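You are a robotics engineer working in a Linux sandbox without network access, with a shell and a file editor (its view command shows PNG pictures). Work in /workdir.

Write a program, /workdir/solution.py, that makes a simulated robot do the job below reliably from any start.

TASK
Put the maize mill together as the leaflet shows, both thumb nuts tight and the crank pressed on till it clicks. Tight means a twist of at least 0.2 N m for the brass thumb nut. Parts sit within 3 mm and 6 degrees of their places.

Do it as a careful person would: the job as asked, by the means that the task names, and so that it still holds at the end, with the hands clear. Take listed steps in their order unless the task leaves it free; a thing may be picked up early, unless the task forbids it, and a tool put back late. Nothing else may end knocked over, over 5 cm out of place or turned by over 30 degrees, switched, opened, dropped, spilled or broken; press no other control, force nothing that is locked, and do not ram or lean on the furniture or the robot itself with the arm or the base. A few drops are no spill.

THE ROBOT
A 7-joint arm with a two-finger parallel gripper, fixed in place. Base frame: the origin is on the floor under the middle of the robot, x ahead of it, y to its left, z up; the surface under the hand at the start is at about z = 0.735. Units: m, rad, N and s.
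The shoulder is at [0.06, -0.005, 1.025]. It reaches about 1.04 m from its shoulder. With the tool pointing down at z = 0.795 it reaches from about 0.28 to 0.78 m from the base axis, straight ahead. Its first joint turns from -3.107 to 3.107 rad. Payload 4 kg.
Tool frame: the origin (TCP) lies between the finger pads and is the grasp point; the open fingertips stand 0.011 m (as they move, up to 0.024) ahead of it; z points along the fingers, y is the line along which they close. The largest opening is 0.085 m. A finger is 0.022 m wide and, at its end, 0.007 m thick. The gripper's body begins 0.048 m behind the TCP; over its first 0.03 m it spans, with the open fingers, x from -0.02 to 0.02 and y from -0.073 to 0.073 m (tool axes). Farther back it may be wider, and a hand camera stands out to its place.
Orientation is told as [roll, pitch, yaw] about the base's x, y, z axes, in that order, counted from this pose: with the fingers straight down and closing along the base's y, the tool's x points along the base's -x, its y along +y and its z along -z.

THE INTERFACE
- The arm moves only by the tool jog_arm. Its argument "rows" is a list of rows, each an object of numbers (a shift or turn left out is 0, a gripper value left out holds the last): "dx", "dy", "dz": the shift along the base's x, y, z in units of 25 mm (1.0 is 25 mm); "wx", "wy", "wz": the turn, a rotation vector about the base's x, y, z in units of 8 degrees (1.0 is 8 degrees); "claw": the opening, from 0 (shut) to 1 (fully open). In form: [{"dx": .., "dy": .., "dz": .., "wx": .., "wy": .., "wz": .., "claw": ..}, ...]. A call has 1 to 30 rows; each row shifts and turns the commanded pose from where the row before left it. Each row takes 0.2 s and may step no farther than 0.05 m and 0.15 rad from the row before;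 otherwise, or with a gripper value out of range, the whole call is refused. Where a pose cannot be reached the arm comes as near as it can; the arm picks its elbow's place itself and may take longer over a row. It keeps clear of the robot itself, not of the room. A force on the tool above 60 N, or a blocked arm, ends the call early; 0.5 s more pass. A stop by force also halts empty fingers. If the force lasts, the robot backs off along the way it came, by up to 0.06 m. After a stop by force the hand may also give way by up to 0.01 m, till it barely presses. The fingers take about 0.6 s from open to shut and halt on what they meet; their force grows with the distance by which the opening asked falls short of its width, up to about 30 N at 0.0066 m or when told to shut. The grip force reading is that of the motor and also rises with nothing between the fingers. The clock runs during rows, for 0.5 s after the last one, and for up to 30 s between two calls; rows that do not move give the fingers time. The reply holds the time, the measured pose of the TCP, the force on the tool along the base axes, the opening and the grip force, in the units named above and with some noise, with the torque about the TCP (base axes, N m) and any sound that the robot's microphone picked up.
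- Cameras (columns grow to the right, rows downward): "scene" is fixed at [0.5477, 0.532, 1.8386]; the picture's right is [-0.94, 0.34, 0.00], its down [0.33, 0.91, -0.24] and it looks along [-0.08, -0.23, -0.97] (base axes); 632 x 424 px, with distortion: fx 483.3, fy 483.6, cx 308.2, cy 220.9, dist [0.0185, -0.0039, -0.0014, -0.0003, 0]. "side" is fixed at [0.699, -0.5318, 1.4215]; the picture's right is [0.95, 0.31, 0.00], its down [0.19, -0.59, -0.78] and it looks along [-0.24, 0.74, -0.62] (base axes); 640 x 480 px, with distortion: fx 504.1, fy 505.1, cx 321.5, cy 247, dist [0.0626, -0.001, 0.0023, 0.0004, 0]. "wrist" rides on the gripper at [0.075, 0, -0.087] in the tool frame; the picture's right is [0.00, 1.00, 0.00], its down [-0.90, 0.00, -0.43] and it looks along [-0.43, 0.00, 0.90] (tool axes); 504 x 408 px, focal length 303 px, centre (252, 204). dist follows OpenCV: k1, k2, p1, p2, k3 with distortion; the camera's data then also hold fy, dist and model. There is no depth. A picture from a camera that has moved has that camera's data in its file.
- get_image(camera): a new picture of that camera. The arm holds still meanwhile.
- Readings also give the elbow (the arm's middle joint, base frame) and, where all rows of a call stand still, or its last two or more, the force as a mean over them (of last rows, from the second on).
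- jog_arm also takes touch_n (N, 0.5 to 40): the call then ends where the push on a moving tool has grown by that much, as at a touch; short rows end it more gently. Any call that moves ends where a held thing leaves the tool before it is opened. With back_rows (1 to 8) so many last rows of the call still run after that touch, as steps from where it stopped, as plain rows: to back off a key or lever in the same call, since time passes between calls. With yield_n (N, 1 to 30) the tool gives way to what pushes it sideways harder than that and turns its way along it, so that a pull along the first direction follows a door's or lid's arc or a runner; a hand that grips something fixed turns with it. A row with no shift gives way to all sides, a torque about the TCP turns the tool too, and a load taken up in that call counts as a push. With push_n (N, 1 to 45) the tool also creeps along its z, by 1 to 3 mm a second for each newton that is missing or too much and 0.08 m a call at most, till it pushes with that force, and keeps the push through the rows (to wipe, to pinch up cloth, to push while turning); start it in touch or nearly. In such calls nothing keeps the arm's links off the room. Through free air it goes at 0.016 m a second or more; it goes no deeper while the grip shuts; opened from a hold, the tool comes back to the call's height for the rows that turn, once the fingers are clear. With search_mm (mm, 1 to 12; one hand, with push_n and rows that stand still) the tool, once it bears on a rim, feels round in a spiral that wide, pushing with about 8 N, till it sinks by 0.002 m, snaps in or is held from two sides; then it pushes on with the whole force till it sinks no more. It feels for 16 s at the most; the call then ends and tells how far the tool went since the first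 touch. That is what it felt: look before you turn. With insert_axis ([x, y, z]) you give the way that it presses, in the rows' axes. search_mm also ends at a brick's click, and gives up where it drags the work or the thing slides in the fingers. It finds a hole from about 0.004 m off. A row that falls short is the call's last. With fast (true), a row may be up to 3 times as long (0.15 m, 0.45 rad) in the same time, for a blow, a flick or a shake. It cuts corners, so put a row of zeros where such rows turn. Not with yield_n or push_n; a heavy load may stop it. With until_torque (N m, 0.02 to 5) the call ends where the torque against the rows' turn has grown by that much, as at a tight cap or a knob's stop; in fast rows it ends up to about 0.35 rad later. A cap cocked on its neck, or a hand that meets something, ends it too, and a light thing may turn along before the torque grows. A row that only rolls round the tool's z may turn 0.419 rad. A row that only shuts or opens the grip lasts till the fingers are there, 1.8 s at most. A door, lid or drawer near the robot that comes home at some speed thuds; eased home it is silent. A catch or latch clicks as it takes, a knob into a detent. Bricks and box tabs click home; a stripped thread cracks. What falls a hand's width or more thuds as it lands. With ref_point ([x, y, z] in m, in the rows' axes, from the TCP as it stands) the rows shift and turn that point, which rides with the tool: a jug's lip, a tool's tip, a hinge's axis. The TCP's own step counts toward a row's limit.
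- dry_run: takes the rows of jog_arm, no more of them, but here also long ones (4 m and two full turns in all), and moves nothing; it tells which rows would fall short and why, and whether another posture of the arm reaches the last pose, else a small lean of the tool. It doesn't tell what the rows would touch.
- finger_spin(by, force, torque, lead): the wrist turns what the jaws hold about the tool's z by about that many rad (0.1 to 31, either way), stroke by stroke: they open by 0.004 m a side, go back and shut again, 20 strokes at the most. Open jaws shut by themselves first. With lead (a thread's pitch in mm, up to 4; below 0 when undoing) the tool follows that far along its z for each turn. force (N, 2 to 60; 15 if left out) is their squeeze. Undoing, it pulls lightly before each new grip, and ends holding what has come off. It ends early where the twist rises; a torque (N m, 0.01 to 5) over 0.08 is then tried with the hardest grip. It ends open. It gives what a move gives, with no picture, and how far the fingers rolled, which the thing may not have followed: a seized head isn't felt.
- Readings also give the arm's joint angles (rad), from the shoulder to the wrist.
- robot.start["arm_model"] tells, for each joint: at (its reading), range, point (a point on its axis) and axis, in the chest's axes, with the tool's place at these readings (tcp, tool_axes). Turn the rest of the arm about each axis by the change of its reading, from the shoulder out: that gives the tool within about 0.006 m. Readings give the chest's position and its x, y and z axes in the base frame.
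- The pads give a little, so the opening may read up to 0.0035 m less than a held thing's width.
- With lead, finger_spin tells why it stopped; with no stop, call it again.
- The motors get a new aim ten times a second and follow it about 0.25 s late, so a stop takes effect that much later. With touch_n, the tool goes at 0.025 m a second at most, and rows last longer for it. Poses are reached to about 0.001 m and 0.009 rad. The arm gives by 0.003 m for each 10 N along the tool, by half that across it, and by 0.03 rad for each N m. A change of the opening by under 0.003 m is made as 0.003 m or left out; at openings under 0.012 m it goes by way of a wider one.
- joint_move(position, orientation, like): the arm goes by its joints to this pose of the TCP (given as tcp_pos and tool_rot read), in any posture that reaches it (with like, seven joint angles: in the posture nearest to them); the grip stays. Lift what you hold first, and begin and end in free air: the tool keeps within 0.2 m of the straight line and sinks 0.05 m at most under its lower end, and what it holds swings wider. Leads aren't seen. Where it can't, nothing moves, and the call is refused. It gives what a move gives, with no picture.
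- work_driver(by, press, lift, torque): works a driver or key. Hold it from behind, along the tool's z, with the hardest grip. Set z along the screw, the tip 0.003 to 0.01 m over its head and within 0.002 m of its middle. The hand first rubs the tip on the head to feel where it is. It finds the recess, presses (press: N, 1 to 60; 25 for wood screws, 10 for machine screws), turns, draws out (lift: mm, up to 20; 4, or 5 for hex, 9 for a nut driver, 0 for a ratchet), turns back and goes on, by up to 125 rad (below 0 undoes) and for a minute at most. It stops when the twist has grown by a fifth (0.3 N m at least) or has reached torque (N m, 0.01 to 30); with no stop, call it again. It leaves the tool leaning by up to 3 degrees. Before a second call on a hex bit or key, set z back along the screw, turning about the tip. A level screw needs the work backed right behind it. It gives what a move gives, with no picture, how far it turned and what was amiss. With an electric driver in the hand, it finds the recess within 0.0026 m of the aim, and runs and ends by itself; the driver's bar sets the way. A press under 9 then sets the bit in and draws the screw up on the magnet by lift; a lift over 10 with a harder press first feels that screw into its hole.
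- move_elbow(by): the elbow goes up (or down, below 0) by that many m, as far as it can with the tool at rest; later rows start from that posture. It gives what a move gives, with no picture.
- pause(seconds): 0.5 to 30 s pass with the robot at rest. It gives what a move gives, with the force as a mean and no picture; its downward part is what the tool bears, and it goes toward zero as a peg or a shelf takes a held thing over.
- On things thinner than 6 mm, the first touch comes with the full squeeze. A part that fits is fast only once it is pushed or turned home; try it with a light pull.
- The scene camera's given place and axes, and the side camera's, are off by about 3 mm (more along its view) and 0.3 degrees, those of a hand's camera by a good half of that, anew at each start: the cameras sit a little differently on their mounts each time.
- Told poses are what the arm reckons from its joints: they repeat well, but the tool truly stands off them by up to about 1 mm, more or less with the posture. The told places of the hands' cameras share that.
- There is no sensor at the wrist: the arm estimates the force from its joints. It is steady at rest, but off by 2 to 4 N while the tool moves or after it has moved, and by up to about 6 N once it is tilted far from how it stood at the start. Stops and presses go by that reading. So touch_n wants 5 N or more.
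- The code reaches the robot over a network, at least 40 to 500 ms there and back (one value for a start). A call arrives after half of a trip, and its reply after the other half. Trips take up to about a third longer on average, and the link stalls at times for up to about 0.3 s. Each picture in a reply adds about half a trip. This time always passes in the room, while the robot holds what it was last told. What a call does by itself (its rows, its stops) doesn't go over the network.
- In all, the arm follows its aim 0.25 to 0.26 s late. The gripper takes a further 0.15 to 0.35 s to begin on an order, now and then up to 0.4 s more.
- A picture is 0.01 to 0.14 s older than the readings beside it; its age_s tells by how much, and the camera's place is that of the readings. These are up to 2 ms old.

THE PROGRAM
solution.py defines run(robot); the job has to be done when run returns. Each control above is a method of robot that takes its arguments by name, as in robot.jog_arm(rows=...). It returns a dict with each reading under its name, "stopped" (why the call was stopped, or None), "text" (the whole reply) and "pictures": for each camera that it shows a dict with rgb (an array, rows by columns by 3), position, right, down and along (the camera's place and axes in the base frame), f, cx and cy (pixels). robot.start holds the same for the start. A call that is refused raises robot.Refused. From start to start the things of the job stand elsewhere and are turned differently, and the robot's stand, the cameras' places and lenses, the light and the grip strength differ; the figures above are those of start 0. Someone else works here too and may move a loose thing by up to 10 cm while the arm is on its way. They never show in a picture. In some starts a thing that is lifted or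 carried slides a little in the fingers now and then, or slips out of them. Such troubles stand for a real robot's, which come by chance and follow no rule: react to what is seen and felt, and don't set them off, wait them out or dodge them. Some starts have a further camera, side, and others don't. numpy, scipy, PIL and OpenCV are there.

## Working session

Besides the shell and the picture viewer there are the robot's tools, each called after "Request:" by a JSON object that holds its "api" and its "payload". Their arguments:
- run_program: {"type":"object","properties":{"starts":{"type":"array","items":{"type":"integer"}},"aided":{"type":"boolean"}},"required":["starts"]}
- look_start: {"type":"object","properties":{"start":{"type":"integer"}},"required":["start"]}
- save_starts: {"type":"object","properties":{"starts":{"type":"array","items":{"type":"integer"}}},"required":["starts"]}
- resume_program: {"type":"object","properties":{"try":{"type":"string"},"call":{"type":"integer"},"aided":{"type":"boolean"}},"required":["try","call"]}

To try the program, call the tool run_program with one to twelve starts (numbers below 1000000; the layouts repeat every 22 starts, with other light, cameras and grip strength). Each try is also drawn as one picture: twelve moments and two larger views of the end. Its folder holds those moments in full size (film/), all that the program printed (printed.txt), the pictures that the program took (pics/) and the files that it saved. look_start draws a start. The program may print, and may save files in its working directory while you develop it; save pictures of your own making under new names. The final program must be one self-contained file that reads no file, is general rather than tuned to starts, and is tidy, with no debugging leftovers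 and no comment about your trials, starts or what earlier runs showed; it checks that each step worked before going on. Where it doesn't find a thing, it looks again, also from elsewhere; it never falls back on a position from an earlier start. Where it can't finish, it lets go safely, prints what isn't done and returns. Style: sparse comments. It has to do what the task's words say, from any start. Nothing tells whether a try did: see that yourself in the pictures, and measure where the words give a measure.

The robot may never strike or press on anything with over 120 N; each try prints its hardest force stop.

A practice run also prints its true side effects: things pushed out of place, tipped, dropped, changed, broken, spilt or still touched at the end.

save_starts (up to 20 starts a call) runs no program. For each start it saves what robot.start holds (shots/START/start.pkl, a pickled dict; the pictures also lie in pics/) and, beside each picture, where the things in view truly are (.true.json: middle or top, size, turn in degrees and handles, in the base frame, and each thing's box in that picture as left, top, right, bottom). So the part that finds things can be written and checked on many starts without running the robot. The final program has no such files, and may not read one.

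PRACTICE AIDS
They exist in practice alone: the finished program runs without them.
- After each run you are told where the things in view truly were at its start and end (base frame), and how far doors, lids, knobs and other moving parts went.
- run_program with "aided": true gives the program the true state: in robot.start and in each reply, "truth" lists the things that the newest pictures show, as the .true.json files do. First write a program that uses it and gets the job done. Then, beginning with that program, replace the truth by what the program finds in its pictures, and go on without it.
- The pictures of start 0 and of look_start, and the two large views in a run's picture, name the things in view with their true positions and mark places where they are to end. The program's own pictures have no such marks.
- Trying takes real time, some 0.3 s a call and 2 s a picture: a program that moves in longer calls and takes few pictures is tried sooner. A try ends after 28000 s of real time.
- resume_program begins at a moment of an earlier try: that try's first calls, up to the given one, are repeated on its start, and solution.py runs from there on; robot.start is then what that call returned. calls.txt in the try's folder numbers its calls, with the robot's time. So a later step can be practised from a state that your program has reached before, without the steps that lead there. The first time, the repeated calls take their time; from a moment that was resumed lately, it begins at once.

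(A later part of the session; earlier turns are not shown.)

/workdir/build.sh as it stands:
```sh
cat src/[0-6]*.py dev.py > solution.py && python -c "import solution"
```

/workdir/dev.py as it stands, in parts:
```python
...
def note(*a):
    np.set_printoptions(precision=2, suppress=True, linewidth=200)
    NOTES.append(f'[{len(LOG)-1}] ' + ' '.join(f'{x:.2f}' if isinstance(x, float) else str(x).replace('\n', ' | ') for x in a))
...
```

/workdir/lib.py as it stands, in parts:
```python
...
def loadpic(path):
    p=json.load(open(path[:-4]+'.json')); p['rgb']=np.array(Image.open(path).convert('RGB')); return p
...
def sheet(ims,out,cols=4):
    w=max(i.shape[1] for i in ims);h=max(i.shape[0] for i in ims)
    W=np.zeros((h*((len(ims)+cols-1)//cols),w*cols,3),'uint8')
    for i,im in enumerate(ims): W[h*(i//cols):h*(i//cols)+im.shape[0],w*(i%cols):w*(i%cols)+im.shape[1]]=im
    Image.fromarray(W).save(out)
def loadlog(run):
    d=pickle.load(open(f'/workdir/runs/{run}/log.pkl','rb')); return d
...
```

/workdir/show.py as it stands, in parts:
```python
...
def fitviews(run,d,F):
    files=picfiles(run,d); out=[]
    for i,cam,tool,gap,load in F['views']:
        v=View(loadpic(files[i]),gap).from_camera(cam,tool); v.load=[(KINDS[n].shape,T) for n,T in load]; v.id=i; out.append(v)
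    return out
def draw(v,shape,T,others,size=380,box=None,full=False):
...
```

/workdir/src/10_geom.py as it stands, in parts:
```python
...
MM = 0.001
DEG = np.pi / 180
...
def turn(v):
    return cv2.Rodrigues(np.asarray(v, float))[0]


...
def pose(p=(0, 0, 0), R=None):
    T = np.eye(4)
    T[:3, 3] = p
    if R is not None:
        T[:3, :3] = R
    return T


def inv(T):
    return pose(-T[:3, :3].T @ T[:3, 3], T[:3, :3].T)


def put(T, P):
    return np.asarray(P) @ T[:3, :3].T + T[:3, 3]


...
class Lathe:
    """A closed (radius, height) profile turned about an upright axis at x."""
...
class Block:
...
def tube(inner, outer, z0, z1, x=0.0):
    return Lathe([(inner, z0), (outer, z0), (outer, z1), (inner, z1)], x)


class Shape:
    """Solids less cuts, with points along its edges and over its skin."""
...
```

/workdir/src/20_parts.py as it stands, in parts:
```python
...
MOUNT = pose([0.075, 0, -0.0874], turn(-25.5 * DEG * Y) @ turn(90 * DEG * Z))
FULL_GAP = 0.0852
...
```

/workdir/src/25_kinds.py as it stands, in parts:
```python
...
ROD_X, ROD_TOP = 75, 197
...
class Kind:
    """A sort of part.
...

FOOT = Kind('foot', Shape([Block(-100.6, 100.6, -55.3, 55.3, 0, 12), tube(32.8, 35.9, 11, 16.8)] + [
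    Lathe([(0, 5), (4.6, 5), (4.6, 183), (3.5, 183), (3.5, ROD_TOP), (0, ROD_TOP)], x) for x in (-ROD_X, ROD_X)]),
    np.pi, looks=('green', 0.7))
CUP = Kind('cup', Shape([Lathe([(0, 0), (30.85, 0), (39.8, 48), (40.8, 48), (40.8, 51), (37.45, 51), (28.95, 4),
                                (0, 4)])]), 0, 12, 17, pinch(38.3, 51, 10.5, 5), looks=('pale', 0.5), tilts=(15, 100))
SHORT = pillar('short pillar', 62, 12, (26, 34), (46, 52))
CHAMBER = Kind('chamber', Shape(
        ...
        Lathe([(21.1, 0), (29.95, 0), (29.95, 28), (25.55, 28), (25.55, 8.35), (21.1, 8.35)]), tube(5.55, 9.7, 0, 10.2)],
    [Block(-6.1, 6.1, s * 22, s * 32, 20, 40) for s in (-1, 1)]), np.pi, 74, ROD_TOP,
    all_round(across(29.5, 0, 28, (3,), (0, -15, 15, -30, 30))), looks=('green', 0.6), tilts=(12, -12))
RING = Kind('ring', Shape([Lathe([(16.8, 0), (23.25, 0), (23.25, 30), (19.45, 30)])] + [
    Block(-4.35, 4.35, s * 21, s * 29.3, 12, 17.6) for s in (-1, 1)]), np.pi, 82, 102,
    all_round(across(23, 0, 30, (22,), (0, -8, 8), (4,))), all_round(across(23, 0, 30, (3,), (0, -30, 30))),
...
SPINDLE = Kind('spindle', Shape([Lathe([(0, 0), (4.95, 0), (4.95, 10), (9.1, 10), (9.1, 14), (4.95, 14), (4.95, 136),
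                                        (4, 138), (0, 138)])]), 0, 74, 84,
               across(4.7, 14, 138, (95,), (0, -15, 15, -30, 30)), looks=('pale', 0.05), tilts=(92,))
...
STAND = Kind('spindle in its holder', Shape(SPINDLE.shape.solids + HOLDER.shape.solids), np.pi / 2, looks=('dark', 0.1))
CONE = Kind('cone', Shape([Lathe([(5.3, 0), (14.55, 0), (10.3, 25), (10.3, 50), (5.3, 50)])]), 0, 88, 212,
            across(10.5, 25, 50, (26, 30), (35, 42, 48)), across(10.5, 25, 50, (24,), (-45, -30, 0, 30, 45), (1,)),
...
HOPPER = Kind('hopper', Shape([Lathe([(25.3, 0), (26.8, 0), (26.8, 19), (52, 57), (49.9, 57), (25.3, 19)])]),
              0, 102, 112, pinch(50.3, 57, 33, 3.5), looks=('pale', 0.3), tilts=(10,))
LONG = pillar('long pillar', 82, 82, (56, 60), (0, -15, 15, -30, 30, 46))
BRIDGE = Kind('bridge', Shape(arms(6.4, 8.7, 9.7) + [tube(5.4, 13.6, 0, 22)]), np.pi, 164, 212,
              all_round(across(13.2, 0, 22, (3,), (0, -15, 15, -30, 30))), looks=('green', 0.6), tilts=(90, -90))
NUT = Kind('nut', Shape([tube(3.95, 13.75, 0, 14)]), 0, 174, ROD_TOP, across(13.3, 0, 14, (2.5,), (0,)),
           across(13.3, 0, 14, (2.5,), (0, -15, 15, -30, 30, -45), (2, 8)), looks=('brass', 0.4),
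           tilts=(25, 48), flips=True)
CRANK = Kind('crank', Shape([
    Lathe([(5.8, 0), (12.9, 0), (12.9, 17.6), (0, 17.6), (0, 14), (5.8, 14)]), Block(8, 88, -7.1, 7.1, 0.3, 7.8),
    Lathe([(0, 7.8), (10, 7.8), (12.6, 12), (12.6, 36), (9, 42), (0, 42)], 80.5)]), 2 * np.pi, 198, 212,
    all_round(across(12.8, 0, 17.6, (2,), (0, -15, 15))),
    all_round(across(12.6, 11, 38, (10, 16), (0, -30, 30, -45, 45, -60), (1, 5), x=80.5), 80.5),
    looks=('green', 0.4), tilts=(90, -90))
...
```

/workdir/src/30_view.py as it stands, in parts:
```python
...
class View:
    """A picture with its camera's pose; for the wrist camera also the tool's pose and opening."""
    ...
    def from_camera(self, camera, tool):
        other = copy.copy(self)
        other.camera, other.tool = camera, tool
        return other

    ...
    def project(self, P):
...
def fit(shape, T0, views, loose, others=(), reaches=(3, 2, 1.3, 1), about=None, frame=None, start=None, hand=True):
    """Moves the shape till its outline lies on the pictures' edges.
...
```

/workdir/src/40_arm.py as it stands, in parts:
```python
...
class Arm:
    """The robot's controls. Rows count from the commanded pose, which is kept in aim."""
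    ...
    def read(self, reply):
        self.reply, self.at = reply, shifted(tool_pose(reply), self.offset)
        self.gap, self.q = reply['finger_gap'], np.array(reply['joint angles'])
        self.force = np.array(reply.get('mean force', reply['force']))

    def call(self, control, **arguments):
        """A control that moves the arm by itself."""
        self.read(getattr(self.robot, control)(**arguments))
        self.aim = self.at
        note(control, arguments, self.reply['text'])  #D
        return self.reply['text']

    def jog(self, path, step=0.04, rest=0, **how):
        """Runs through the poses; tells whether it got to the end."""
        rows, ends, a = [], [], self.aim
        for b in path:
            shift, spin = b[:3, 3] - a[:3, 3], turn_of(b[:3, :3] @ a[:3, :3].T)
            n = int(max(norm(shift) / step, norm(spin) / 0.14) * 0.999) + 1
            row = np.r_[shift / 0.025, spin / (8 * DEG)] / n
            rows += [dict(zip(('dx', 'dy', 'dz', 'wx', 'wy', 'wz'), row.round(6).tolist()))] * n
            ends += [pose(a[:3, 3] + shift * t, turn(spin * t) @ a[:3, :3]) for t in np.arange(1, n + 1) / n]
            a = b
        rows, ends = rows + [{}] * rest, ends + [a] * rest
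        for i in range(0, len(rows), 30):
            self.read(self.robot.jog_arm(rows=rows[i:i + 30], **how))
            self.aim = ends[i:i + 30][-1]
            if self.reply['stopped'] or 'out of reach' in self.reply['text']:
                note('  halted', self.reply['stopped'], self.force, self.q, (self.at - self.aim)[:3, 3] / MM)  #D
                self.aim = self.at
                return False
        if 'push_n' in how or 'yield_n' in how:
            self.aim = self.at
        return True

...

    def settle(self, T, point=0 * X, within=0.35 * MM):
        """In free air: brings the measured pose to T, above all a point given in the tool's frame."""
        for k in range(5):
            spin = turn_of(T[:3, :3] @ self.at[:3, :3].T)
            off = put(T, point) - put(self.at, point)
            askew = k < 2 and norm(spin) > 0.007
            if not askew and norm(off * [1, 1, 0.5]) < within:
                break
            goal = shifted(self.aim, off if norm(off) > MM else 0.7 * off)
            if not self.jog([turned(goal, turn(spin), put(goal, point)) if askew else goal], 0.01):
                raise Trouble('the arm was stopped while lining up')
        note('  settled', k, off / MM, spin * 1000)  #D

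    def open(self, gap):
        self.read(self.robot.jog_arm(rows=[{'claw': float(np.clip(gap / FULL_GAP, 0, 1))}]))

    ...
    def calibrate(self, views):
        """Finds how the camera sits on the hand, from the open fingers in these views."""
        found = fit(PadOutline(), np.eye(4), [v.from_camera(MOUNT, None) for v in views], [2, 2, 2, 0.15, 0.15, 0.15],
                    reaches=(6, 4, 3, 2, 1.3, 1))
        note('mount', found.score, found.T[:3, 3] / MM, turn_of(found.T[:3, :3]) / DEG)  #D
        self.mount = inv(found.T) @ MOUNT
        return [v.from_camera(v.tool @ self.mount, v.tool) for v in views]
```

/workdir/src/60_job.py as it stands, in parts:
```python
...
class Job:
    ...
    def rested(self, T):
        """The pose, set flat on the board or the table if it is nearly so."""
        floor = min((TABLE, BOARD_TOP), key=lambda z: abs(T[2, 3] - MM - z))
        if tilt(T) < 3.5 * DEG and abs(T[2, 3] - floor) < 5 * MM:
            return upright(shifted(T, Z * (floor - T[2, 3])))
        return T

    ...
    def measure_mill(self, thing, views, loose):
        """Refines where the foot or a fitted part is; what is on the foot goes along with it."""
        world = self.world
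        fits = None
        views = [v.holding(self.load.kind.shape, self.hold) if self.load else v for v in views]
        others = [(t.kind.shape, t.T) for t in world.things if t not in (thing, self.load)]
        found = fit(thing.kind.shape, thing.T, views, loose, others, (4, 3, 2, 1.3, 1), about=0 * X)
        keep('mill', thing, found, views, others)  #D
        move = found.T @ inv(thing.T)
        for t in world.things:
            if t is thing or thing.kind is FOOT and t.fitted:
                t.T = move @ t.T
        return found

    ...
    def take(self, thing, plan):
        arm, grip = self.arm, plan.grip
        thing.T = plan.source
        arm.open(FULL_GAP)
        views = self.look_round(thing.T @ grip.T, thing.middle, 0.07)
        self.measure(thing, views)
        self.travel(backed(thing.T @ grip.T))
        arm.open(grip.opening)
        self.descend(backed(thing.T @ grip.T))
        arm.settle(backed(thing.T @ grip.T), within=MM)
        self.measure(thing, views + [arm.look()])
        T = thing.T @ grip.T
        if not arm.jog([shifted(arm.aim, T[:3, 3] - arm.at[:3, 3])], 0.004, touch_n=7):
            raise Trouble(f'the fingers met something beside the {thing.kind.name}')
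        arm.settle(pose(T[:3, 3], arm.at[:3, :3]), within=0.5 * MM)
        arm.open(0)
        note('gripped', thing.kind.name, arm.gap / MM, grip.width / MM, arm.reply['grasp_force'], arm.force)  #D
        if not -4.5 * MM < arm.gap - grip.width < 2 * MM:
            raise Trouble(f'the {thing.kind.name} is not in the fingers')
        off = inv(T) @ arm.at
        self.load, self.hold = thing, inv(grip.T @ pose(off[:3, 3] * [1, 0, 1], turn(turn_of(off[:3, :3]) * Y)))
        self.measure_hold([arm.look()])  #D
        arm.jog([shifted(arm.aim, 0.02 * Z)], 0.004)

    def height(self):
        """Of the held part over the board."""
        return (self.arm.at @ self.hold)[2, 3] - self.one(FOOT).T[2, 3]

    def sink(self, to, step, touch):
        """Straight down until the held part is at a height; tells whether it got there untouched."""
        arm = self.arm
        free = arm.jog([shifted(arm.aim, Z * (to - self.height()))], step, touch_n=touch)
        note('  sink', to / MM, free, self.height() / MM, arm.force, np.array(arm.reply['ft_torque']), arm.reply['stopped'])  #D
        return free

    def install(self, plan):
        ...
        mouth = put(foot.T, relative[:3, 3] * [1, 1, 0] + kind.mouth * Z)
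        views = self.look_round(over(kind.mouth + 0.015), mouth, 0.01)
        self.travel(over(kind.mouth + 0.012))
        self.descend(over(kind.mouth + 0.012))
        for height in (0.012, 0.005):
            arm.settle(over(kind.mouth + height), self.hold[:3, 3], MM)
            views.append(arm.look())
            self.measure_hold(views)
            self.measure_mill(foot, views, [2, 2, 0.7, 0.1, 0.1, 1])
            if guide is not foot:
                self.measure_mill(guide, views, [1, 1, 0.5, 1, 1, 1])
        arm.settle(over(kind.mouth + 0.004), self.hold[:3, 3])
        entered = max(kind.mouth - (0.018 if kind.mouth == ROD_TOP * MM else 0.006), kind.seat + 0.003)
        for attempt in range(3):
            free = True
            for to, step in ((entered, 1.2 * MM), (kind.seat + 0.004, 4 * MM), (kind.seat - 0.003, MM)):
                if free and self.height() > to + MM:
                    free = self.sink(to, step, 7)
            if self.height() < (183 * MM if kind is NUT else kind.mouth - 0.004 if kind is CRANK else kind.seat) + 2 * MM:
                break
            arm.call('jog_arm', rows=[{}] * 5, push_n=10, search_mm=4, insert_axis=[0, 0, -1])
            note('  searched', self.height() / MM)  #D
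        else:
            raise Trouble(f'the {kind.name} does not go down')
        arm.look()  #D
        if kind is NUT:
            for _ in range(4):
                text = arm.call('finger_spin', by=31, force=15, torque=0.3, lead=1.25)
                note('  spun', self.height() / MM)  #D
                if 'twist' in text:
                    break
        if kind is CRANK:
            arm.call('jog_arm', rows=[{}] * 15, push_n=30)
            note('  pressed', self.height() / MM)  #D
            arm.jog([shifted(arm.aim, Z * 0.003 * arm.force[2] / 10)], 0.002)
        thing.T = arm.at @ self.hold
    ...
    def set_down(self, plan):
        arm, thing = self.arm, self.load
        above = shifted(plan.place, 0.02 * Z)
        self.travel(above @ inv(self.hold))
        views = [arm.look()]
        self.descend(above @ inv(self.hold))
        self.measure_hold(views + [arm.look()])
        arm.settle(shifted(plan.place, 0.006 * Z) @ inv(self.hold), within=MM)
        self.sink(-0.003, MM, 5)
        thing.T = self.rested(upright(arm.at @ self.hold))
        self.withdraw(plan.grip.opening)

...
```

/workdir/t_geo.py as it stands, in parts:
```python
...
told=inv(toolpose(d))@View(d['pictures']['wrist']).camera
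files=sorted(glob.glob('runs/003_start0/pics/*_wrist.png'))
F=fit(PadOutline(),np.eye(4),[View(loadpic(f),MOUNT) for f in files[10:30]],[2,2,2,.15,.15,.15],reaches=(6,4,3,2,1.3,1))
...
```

View /workdir/v/a.png

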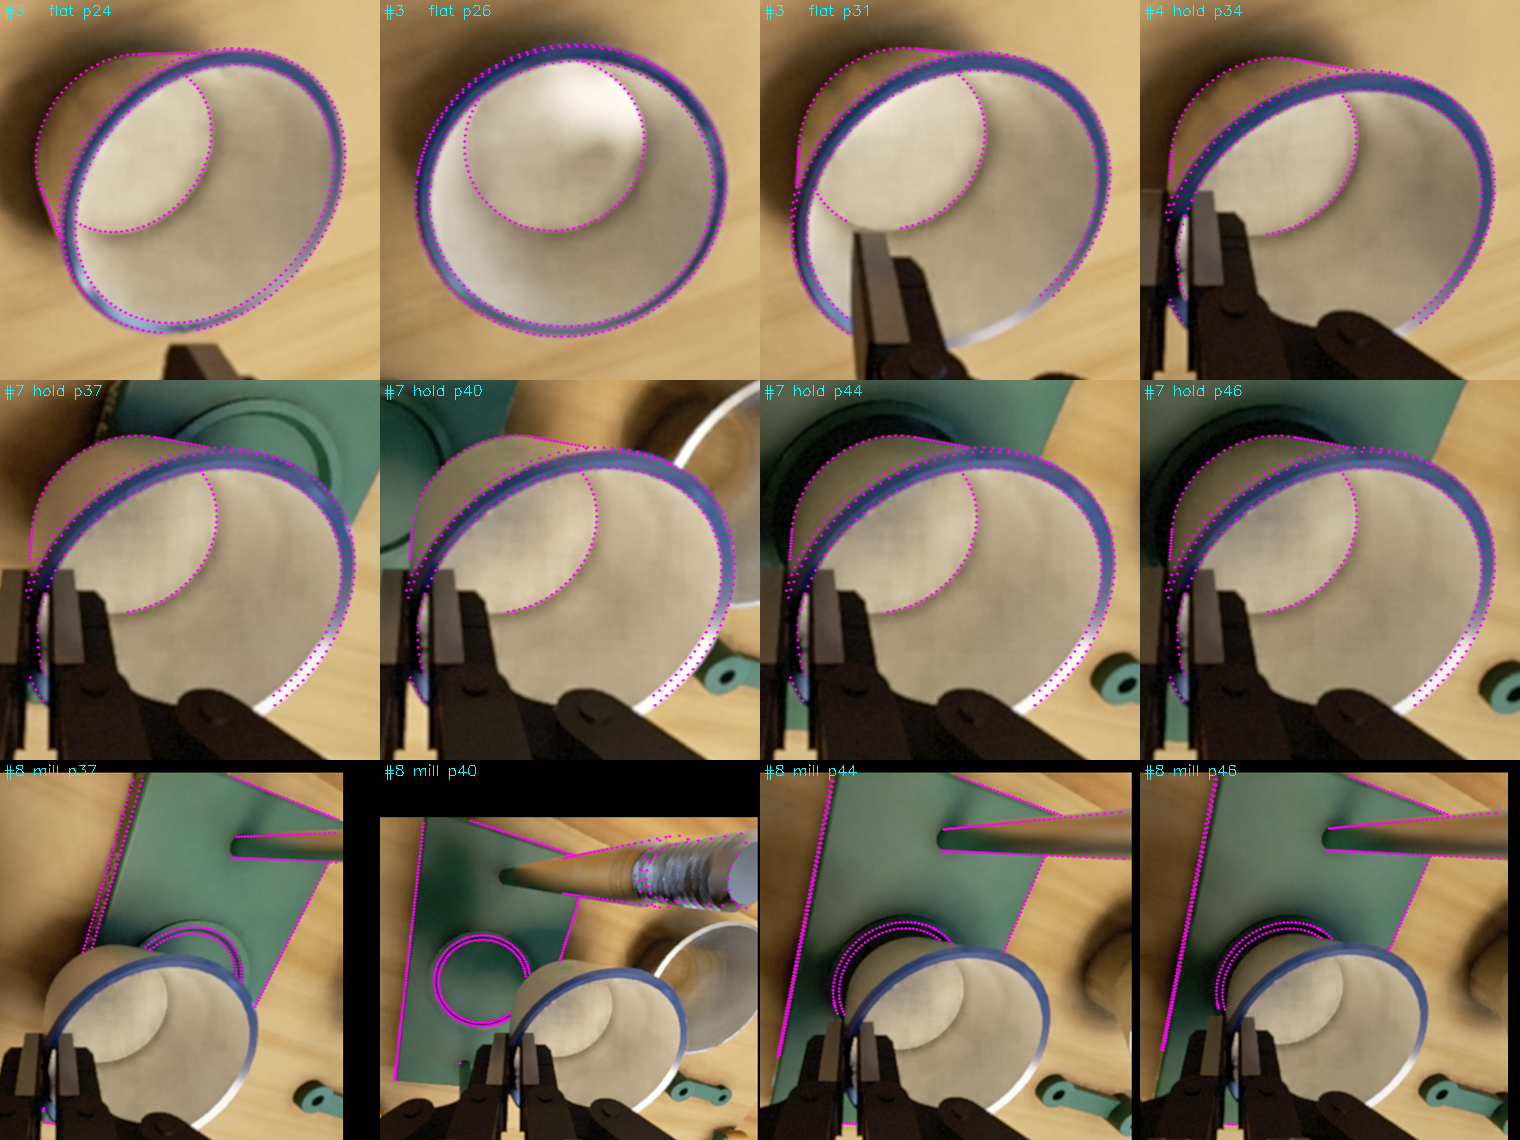

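```bash
cd /workdir && python - <<'E'
from show import *
run='006_start0'; d=loadlog(run); F=d['fits'][8]; vs=fitviews(run,d,F); ims=[]
for v,box in ((vs[1],(60,110,220,270)),(vs[0],(170,170,390,390)),(vs[3],(80,170,300,390))):
    ims.append(draw(v,FOOT.shape,F['T'],[],740,box))
ims.append(draw(vs[1],FOOT.shape,F['T'],[],740,(300,0,504,204)))
sheet(ims,'v/a.png',2)
for i in (51,52,53): print(d['log'][i][2]['text'].split('\n')[-1], d['log'][i][2]['tcp_pos'], d['log'][i][2].get('mean force'))
print(d['log'][53][2]['text'])
E
ls runs/006_start0/film; grep -v cand runs/006_start5/notes.txt | grep -v found | cut -c1-230 | tail -22
```

```text
chest axes: [[1.0, 0.0, 0.0], [0.0, 1.0, 0.0], [0.0, 0.0, 1.0]] [0.4356, 0.2968, 0.8198] None
stopped in row 6: the force on the tool changed by as much as was asked; the commanded pose now lies on the row's line, as far along as the tool got [0.4357, 0.2971, 0.8194] None
chest axes: [[1.0, 0.0, 0.0001], [0.0, 1.0, 0.0001], [-0.0001, -0.0001, 1.0]] [0.4341, 0.2987, 0.8186] [0.19, 0.58, 8.59]
clock: 114.5
tcp_pos: [0.4341, 0.2987, 0.8186]
tool_rot: [0.185, 0.023, -2.005]
force: [-0.2, 1.9, 8.9]
mean force: [0.19, 0.58, 8.59]
ft_torque: [-0.11, 0.36, -0.1]
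finger_gap: 0.0048
grasp_force: 27.3
joint angles: [0.658, 0.644, -0.176, 1.81, 0.452, 0.66, -0.016]
elbow: [0.2621, 0.1489, 1.362]
joints allow a turn about the tool's z of: [4.363, -3.665]
the tool went since the first touch: [-0.0017, 0.0013, -0.0005]
chest position: [-0.0003, -0.0, 1.0249]
chest axes: [[1.0, 0.0, 0.0001], [0.0, 1.0, 0.0001], [-0.0001, -0.0001, 1.0]]
00_0s.png
01_6s.png
02_17s.png
03_22s.png
04_59s.png
05_64s.png
06_76s.png
07_81s.png
08_93s.png
09_115s.png
10_153s.png
11_153s.png
[48]   settled 1 [ 0.27  0.16 -0.65] [-1.66  2.41  1.88]
[49]   #5 hold cup 0.70 [0.72 0.69 0.72] 888 moved [ 0.06 -0.07 -0.11 -0.03 -0.05 -0.07]
[49]   #6 mill foot 0.66 [0.69 0.67 0.65] 1291 moved [ 1.16  0.21  1.56  0.39  0.12 -0.06]
[51]   settled 2 [ 0.41  0.34 -0.35] [-2.54  1.58 -0.33]
[52]   #7 hold cup 0.71 [0.72 0.69 0.72 0.72] 1184 moved [ 0.01  0.01  0.02 -0.02  0.    0.  ]
[52]   #8 mill foot 0.66 [0.69 0.64 0.7  0.65] 1669 moved [-0.08 -0.03  0.3   0.21  0.17  0.01]
[55]   settled 3 [-0.25  0.12 -0.01] [-2.36  1.2  -0.14]
[56]   sink 15.00 True 14.81 [ 0.  -1.2 -0.9] [ 0.08 -0.01 -0.04] None
[57]   halted stopped in row 6: the force on the tool changed by as much as was asked; the commanded pose now lies on the row's line, as far along as the tool got [ 0.  -1.2  0.4] [ 0.12  0.84  0.17  1.37 -0.08  1.12 -1.26] [-2.49
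[57]   sink 9.00 False 14.31 [ 0.  -1.2  0.4] [ 0.09  0.05 -0.03] stopped in row 6: the force on the tool changed by as much as was asked; the commanded pose now lies on the row's line, as far along as the tool got
[58] jog_arm {'rows': [{}, {}, {}, {}, {}], 'push_n': 10, 'search_mm': 4, 'insert_axis': [0, 0, -1]} clock: 135.8 | tcp_pos: [0.5699, -0.0022, 0.8183] | tool_rot: [0.187, 0.033, 1.901] | force: [5.2, -0.1, 5.7] | mean force: [0.27
[58]   searched 14.03
[59]   halted stopped in row 6: the force on the tool changed by as much as was asked; the commanded pose now lies on the row's line, as far along as the tool got [-0.9 -3.5 -0.4] [ 0.15  0.83  0.19  1.39 -0.05  1.1  -1.23] [ 0.1 
[59]   sink 9.00 False 14.04 [-0.9 -3.5 -0.4] [ 0.53 -0.11 -0.1 ] stopped in row 6: the force on the tool changed by as much as was asked; the commanded pose now lies on the row's line, as far along as the tool got
[60] jog_arm {'rows': [{}, {}, {}, {}, {}], 'push_n': 10, 'search_mm': 4, 'insert_axis': [0, 0, -1]} clock: 155.7 | tcp_pos: [0.5721, -0.0048, 0.8179] | tool_rot: [0.206, 0.061, 1.906] | force: [0.8, 1.0, 8.0] | mean force: [0.26,
[60]   searched 14.47
[61]   halted stopped in row 6: the force on the tool changed by as much as was asked; the commanded pose now lies on the row's line, as far along as the tool got [-0.4  2.   0.7] [ 0.17  0.84  0.21  1.36 -0.04  1.13 -1.24] [-0.2 
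[61]   sink 9.00 False 14.57 [-0.4  2.   0.7] [-0.16 -0.17  0.01] stopped in row 6: the force on the tool changed by as much as was asked; the commanded pose now lies on the row's line, as far along as the tool got
[62] jog_arm {'rows': [{}, {}, {}, {}, {}], 'push_n': 10, 'search_mm': 4, 'insert_axis': [0, 0, -1]} clock: 175.4 | tcp_pos: [0.5747, -0.0073, 0.8169] | tool_rot: [0.216, 0.073, 1.894] | force: [3.1, 0.7, 6.0] | mean force: [0.25,
[62]   searched 13.93
[62] TROUBLE the cup does not go down
[62] cpu 24.03
```

View /workdir/v/a.png

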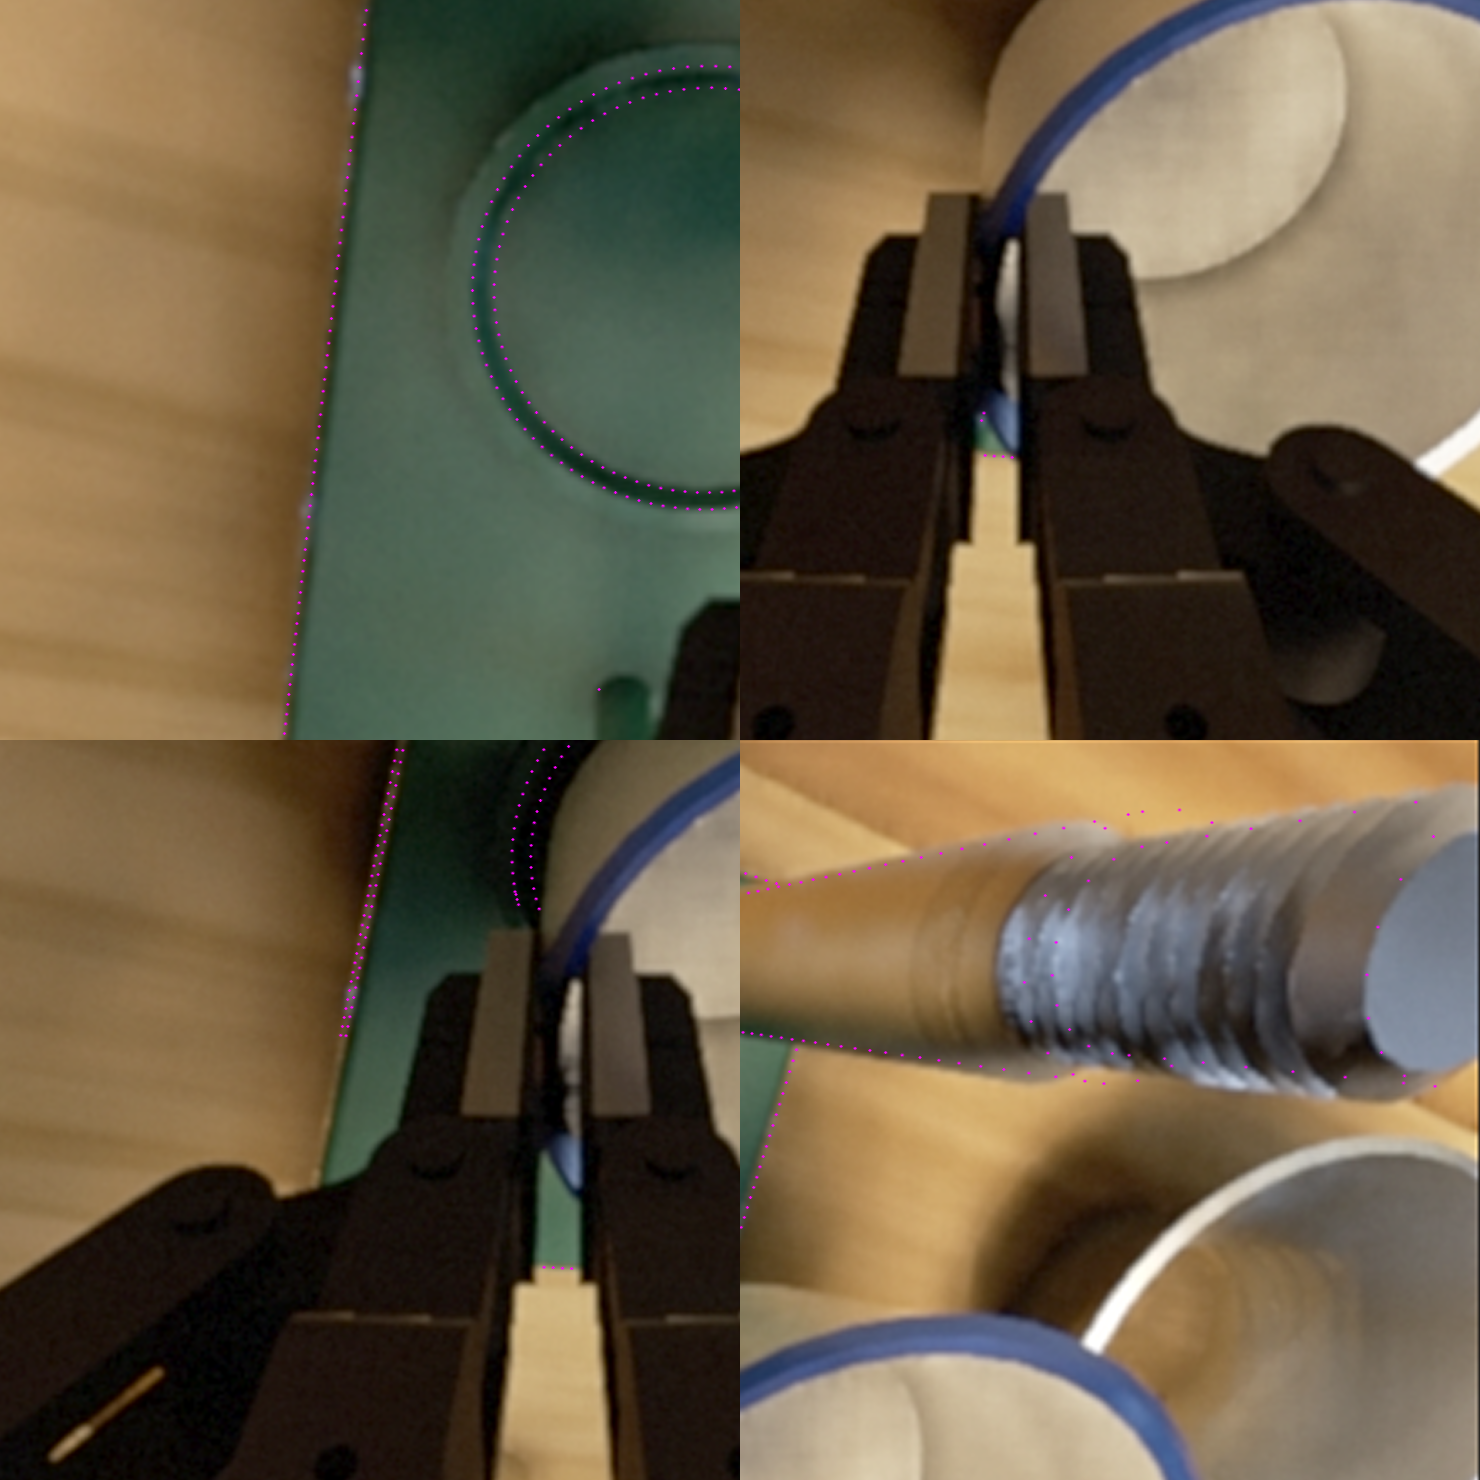

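```bash
cd /workdir && cat > tune.py <<'E'
from show import *
def wristview(run,n,gap=FULL_GAP,mount=None):
    v=View(loadpic(f'/workdir/runs/{run}/pics/{n:03d}_wrist.png'),gap); t=v.camera@inv(MOUNT)
    return v.from_camera(v.camera if mount is None else t@mount,t)
def mount_of(views):
    a=Arm.__new__(Arm); a.calibrate(views); return a.mount
def tune(make,p,groups,stepsz,loose,rounds=3,free=None):
    """groups: list of [T,views,others]"""
    def total(p,refit=False):
        sh=make(**p); s=0;n=0
        for g in groups:
            f=fit(sh,g[0],g[1],loose,g[2],(3,2,1.3,1) if refit else (1,),about=0*X)
            if refit: g[0]=f.T
            s+=f.score*(f.count+10); n+=f.count+10
        return s/n
    for r in range(rounds):
        total(p,True); best=total(p)
        for k in free or p:
            for sg in (1,-1):
                moved=False
                while True:
                    q=dict(p); q[k]=round(p[k]+sg*stepsz/1.6**r,2); s=total(q)
                    if s<=best: break
                    p,best,moved=q,s,True
                if moved: break
        print(round(best,4),p,[(g[0][:3,3]/MM).round(1) for g in groups],flush=True)
    return p
E
python - <<'E'
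import os; os.chdir('/workdir')
from tune import *
run='003_start0'; vs=[wristview(run,n) for n in (222,226,230,235,128,146,114)]
m=mount_of(vs); vs=[wristview(run,n,mount=m) for n in (222,226,230,235,128,146,114)]
def make(a=100.5,b=55.3,t=16,ri=34.5,ro=38.5,rh=20,r=4.6,sh=180,rt=3.9,tip=195,rtip=2.6):
    return Shape([Block(-a,a,-b,b,0,t),tube(ri,ro,t-1,rh)]+[Lathe([(0,5),(r,5),(r,sh),(rt,sh),(rt,tip),(rtip,197),(0,197)],x) for x in (-75,75)])
p=dict(a=100.5,b=55.3,t=16,ri=34.5,ro=38.5,rh=20,r=4.6,sh=180,rt=3.9,tip=195,rtip=2.6)
T=pose([.471,.282,.744],turn(Z*-129*DEG))
g=[[T,vs,[]]]
p=tune(make,p,g,.6,[1,1,.3,.1,.1,1],3)
sh=make(**p); T=g[0][0]
ims=[]
for v,P,h in ((vs[0],[0,0,.016],70),(vs[2],[0,0,.016],70),(vs[3],[0,0,.016],70),(vs[3],[.1,.055,.008],40),(vs[2],[-.1,.055,.008],40),(vs[4],[-.1,0,.008],60),(vs[2],[-.075,0,.185],30),(vs[2],[.075,0,.185],30),(vs[3],[.075,0,.185],30)):
    c=v.project(put(T,np.array(P))); ims.append(draw(v,sh,T,[],500,(c[0]-h,c[1]-h,c[0]+h,c[1]+h)))
sheet(ims,'v/a.png',3)
E
```

```text
0.7072 {'a': 99.3, 'b': 54.1, 't': 16, 'ri': 35.7, 'ro': 39.1, 'rh': 20.6, 'r': 4.6, 'sh': 180.6, 'rt': 3.9, 'tip': 194.4, 'rtip': 3.2} [array([472. , 282.9, 743.5])]
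0.7156 {'a': 99.3, 'b': 54.48, 't': 15.62, 'ri': 35.33, 'ro': 38.73, 'rh': 20.6, 'r': 4.6, 'sh': 180.6, 'rt': 3.9, 'tip': 195.53, 'rtip': 3.2} [array([472.1, 282.5, 743.9])]
0.7161 {'a': 99.3, 'b': 54.48, 't': 15.62, 'ri': 35.33, 'ro': 38.96, 'rh': 20.6, 'r': 4.6, 'sh': 180.37, 'rt': 3.9, 'tip': 195.53, 'rtip': 3.2} [array([472. , 282.6, 744. ])]
```

View /workdir/v/a.png

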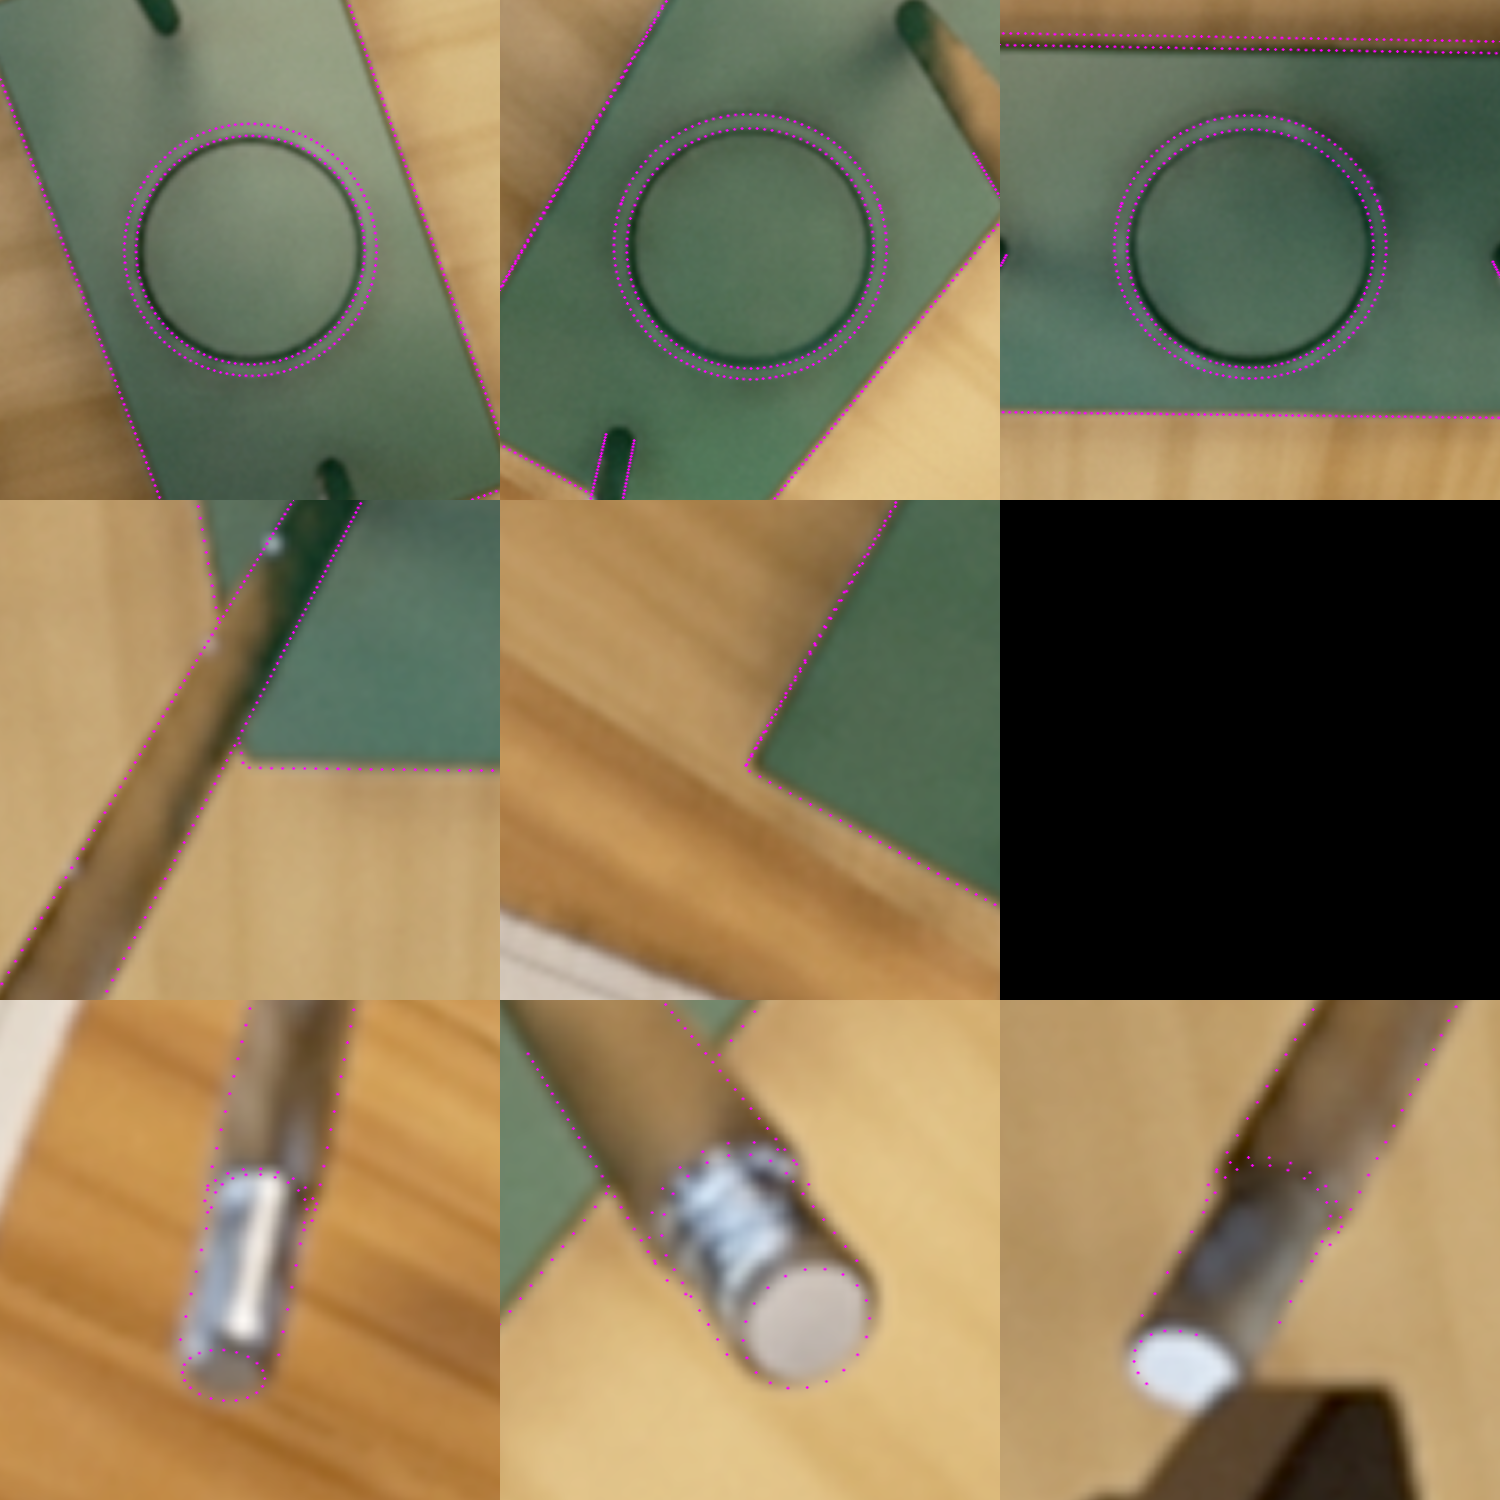

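```bash
cd /workdir && python - <<'E'
p='/workdir/src/25_kinds.py'; s=open(p).read()
a=s.index("FOOT = Kind("); b=s.index("CUP = Kind(")
s=s[:a]+"""FOOT = Kind('foot', Shape([Block(-99.6, 99.6, -54.6, 54.6, 0, 15.8), tube(35.3, 39, 15.7, 20.6)] + [
    Lathe([(0, 5), (4.6, 5), (4.6, 180.4), (3.9, 180.4), (3.9, 195.5), (3.1, ROD_TOP), (0, ROD_TOP)], x)
    for x in (-ROD_X, ROD_X)]), np.pi, looks=('green', 0.7))
"""+s[b:]
for o,n in (("0, 12, 17, pinch","0, 16, 21, pinch"),("'short pillar', 62, 12,","'short pillar', 62, 16,"),("np.pi, 74, ROD_TOP","np.pi, 78, ROD_TOP"),
            ("np.pi, 82, 102","np.pi, 86, 106"),("0, 74, 84,","0, 78, 88,"),("0, 88, 212,","0, 92, 216,"),("0, 102, 112, pinch","0, 106, 116, pinch"),
            ("'long pillar', 82, 82,","'long pillar', 82, 87,"),("np.pi, 164, 212","np.pi, 169, 216"),("0, 174, ROD_TOP","0, 180, ROD_TOP"),("2 * np.pi, 198, 212","2 * np.pi, 202, 216")):
    assert o in s,o; s=s.replace(o,n)
open(p,'w').write(s)
p='/workdir/src/40_arm.py'; s=open(p).read()
s=s.replace("within=0.35 * MM","within=0.5 * MM").replace("for k in range(5):","for k in range(4):")
s=s.replace("note('  halted', self.reply['stopped'],","note('  halted', (self.reply['stopped'] or 'reach')[:50],")
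s=s.replace("note(control, arguments, self.reply['text'])  #D","note(control, {k: v for k, v in arguments.items() if k != 'rows'}, self.force, self.gap / MM, [l for l in self.reply['text'].split('\\n') if not l.startswith(('clock', 'tcp', 'tool_r', 'force', 'mean f', 'finger_g', 'joint', 'elbow', 'chest'))])  #D")
open(p,'w').write(s)
p='/workdir/src/60_job.py'; s=open(p).read()
s=s.replace("""        fits = None
""","")
s=s.replace("""        found = fit(thing.kind.shape, thing.T, views, loose, others, (4, 3, 2, 1.3, 1), about=0 * X)
""","""        found = fit(thing.kind.shape, self.rested(thing.T), views, loose, others, (4, 3, 2, 1.3, 1), about=0 * X)
""")
s=s.replace("[2, 2, 0.7, 0.1, 0.1, 1]","[2, 2, 0.4, 0.05, 0.05, 1]")
s=s.replace("(kind.seat + 0.004, 4 * MM), (kind.seat - 0.003, MM))","(kind.seat + 0.004, 4 * MM), (kind.seat - 0.008, MM))")
s=s.replace("if self.height() < (183 * MM if kind is NUT else kind.mouth - 0.004 if kind is CRANK else kind.seat) + 2 * MM:","if self.height() < (kind.mouth - 0.003 if kind in (NUT, CRANK) else kind.seat) + 3.5 * MM:")
s=s.replace("np.array(arm.reply['ft_torque']), arm.reply['stopped'])","np.array(arm.reply['ft_torque']))")
s=s.replace("self.sink(-0.003, MM, 5)","self.sink(-0.006, MM, 5)").replace("for _ in range(4):\n                text","for _ in range(6):\n                text")
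open(p,'w').write(s)
E
sh build.sh
```

```text
(no output)
```

Request:
{"api": "run_program", "payload": {"starts": [0,10]}}

```text
start 0: the program ran to its end; ended at 371 s after 220 calls; force stops 0; side effects: mill ring is still touched; picture: runs/007_start0/film.png
truly, at the start (base frame, m): mill foot middle [0.471, 0.282, 0.843], turned -129.0 degrees; enamel meal cup middle [0.342, 0.45, 0.769], turned -60.0 degrees; mill chamber middle [0.292, 0.614, 0.758], turned -167.0 degrees; grinding ring middle [0.1, 0.39, 0.759], turned 88.0 degrees; mill spindle middle [0.768, 0.098, 0.813], turned -45.0 degrees; grinding cone middle [0.037, 0.502, 0.769], turned -25.0 degrees; mill hopper middle [0.619, 0.21, 0.772], turned -45.0 degrees; mill bridge middle [0.602, 0.079, 0.755], turned -48.0 degrees; short mill pillar middle [0.356, 0.136, 0.775], turned -60.0 degrees; long mill pillar middle [0.228, 0.461, 0.785], turned -45.0 degrees; short mill pillar middle [0.136, 0.605, 0.775], turned -92.0 degrees; long mill pillar middle [0.135, 0.553, 0.785], turned -45.0 degrees; mill crank middle [0.63, -0.09, 0.756], turned 53.0 degrees; brass thumb nut middle [0.319, 0.215, 0.751], turned 139.0 degrees; brass thumb nut middle [0.261, 0.207, 0.751], turned 48.0 degrees; mill parts board middle [0.406, 0.279, 0.745], turned -45.0 degrees
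truly, at the end (base frame, m): mill foot middle [0.471, 0.282, 0.843], turned -129.0 degrees; enamel meal cup middle [0.471, 0.282, 0.786], turned -20.0 degrees; mill chamber middle [0.472, 0.283, 0.837], turned 51.0 degrees; grinding ring middle [0.1, 0.39, 0.759], turned 88.0 degrees; mill spindle middle [0.768, 0.098, 0.813], turned -45.0 degrees; grinding cone middle [0.037, 0.502, 0.769], turned -25.0 degrees; mill hopper middle [0.619, 0.21, 0.772], turned -45.0 degrees; mill bridge middle [0.602, 0.079, 0.755], turned -48.0 degrees; short mill pillar middle [0.424, 0.224, 0.792], turned -115.0 degrees; long mill pillar middle [0.228, 0.461, 0.785], turned -45.0 degrees; short mill pillar middle [0.518, 0.34, 0.792], turned -133.0 degrees; long mill pillar middle [0.135, 0.553, 0.785], turned -45.0 degrees; mill crank middle [0.63, -0.09, 0.756], turned 53.0 degrees; brass thumb nut middle [0.319, 0.215, 0.751], turned 139.0 degrees; brass thumb nut middle [0.261, 0.207, 0.751], turned 48.0 degrees; mill parts board middle [0.406, 0.279, 0.745], turned -45.0 degrees
truly, parts that move: meter cupboard door turns from 0 (shut) to 105 (open) degrees: 0 at the start, 0 to 0 on the way, 0 at the end
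Not done: the ring is not in the fingers

start 10: the program ran to its end; ended at 223 s after 123 calls; force stops 0; side effects: mill short0 is still touched; picture: runs/007_start10/film.png
truly, at the start (base frame, m): mill foot middle [0.451, 0.409, 0.843], turned -45.0 degrees; enamel meal cup middle [0.286, 0.346, 0.769], turned 112.0 degrees; mill chamber middle [0.324, 0.663, 0.758], turned -41.0 degrees; grinding ring middle [0.189, 0.535, 0.759], turned 55.0 degrees; mill spindle middle [0.798, 0.211, 0.813], turned -45.0 degrees; grinding cone middle [0.089, 0.639, 0.769], turned -118.0 degrees; mill hopper middle [0.642, 0.332, 0.772], turned -112.0 degrees; mill bridge middle [0.675, 0.139, 0.755], turned -46.0 degrees; short mill pillar middle [0.296, 0.605, 0.775], turned 126.0 degrees; long mill pillar middle [0.26, 0.578, 0.785], turned -45.0 degrees; short mill pillar middle [0.247, 0.767, 0.775], turned 24.0 degrees; long mill pillar middle [0.168, 0.67, 0.785], turned -45.0 degrees; mill crank middle [0.41, 0.198, 0.752], turned -130.0 degrees; brass thumb nut middle [0.395, 0.299, 0.751], turned 102.0 degrees; brass thumb nut middle [0.48, 0.095, 0.744], turned -22.0 degrees
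truly, at the end (base frame, m): mill foot middle [0.451, 0.409, 0.843], turned -45.0 degrees; enamel meal cup middle [0.451, 0.408, 0.786], turned 109.0 degrees; mill chamber middle [0.324, 0.663, 0.758], turned -41.0 degrees; grinding ring middle [0.189, 0.535, 0.759], turned 55.0 degrees; mill spindle middle [0.798, 0.211, 0.813], turned -45.0 degrees; grinding cone middle [0.089, 0.639, 0.769], turned -118.0 degrees; mill hopper middle [0.642, 0.332, 0.772], turned -112.0 degrees; mill bridge middle [0.675, 0.139, 0.755], turned -46.0 degrees; short mill pillar middle [0.295, 0.605, 0.775], turned 126.0 degrees; long mill pillar middle [0.26, 0.578, 0.785], turned -45.0 degrees; short mill pillar middle [0.398, 0.462, 0.792], turned -105.0 degrees; long mill pillar middle [0.168, 0.67, 0.785], turned -45.0 degrees; mill crank middle [0.41, 0.198, 0.752], turned -130.0 degrees; brass thumb nut middle [0.395, 0.299, 0.751], turned 102.0 degrees; brass thumb nut middle [0.48, 0.095, 0.744], turned -22.0 degrees; mill parts board middle [0.437, 0.395, 0.745], turned -45.0 degrees
truly, parts that move: meter cupboard door turns from 0 (shut) to 105 (open) degrees: 0 at the start, 0 to 0 on the way, 0 at the end
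Not done: the short pillar is not in the fingers
```

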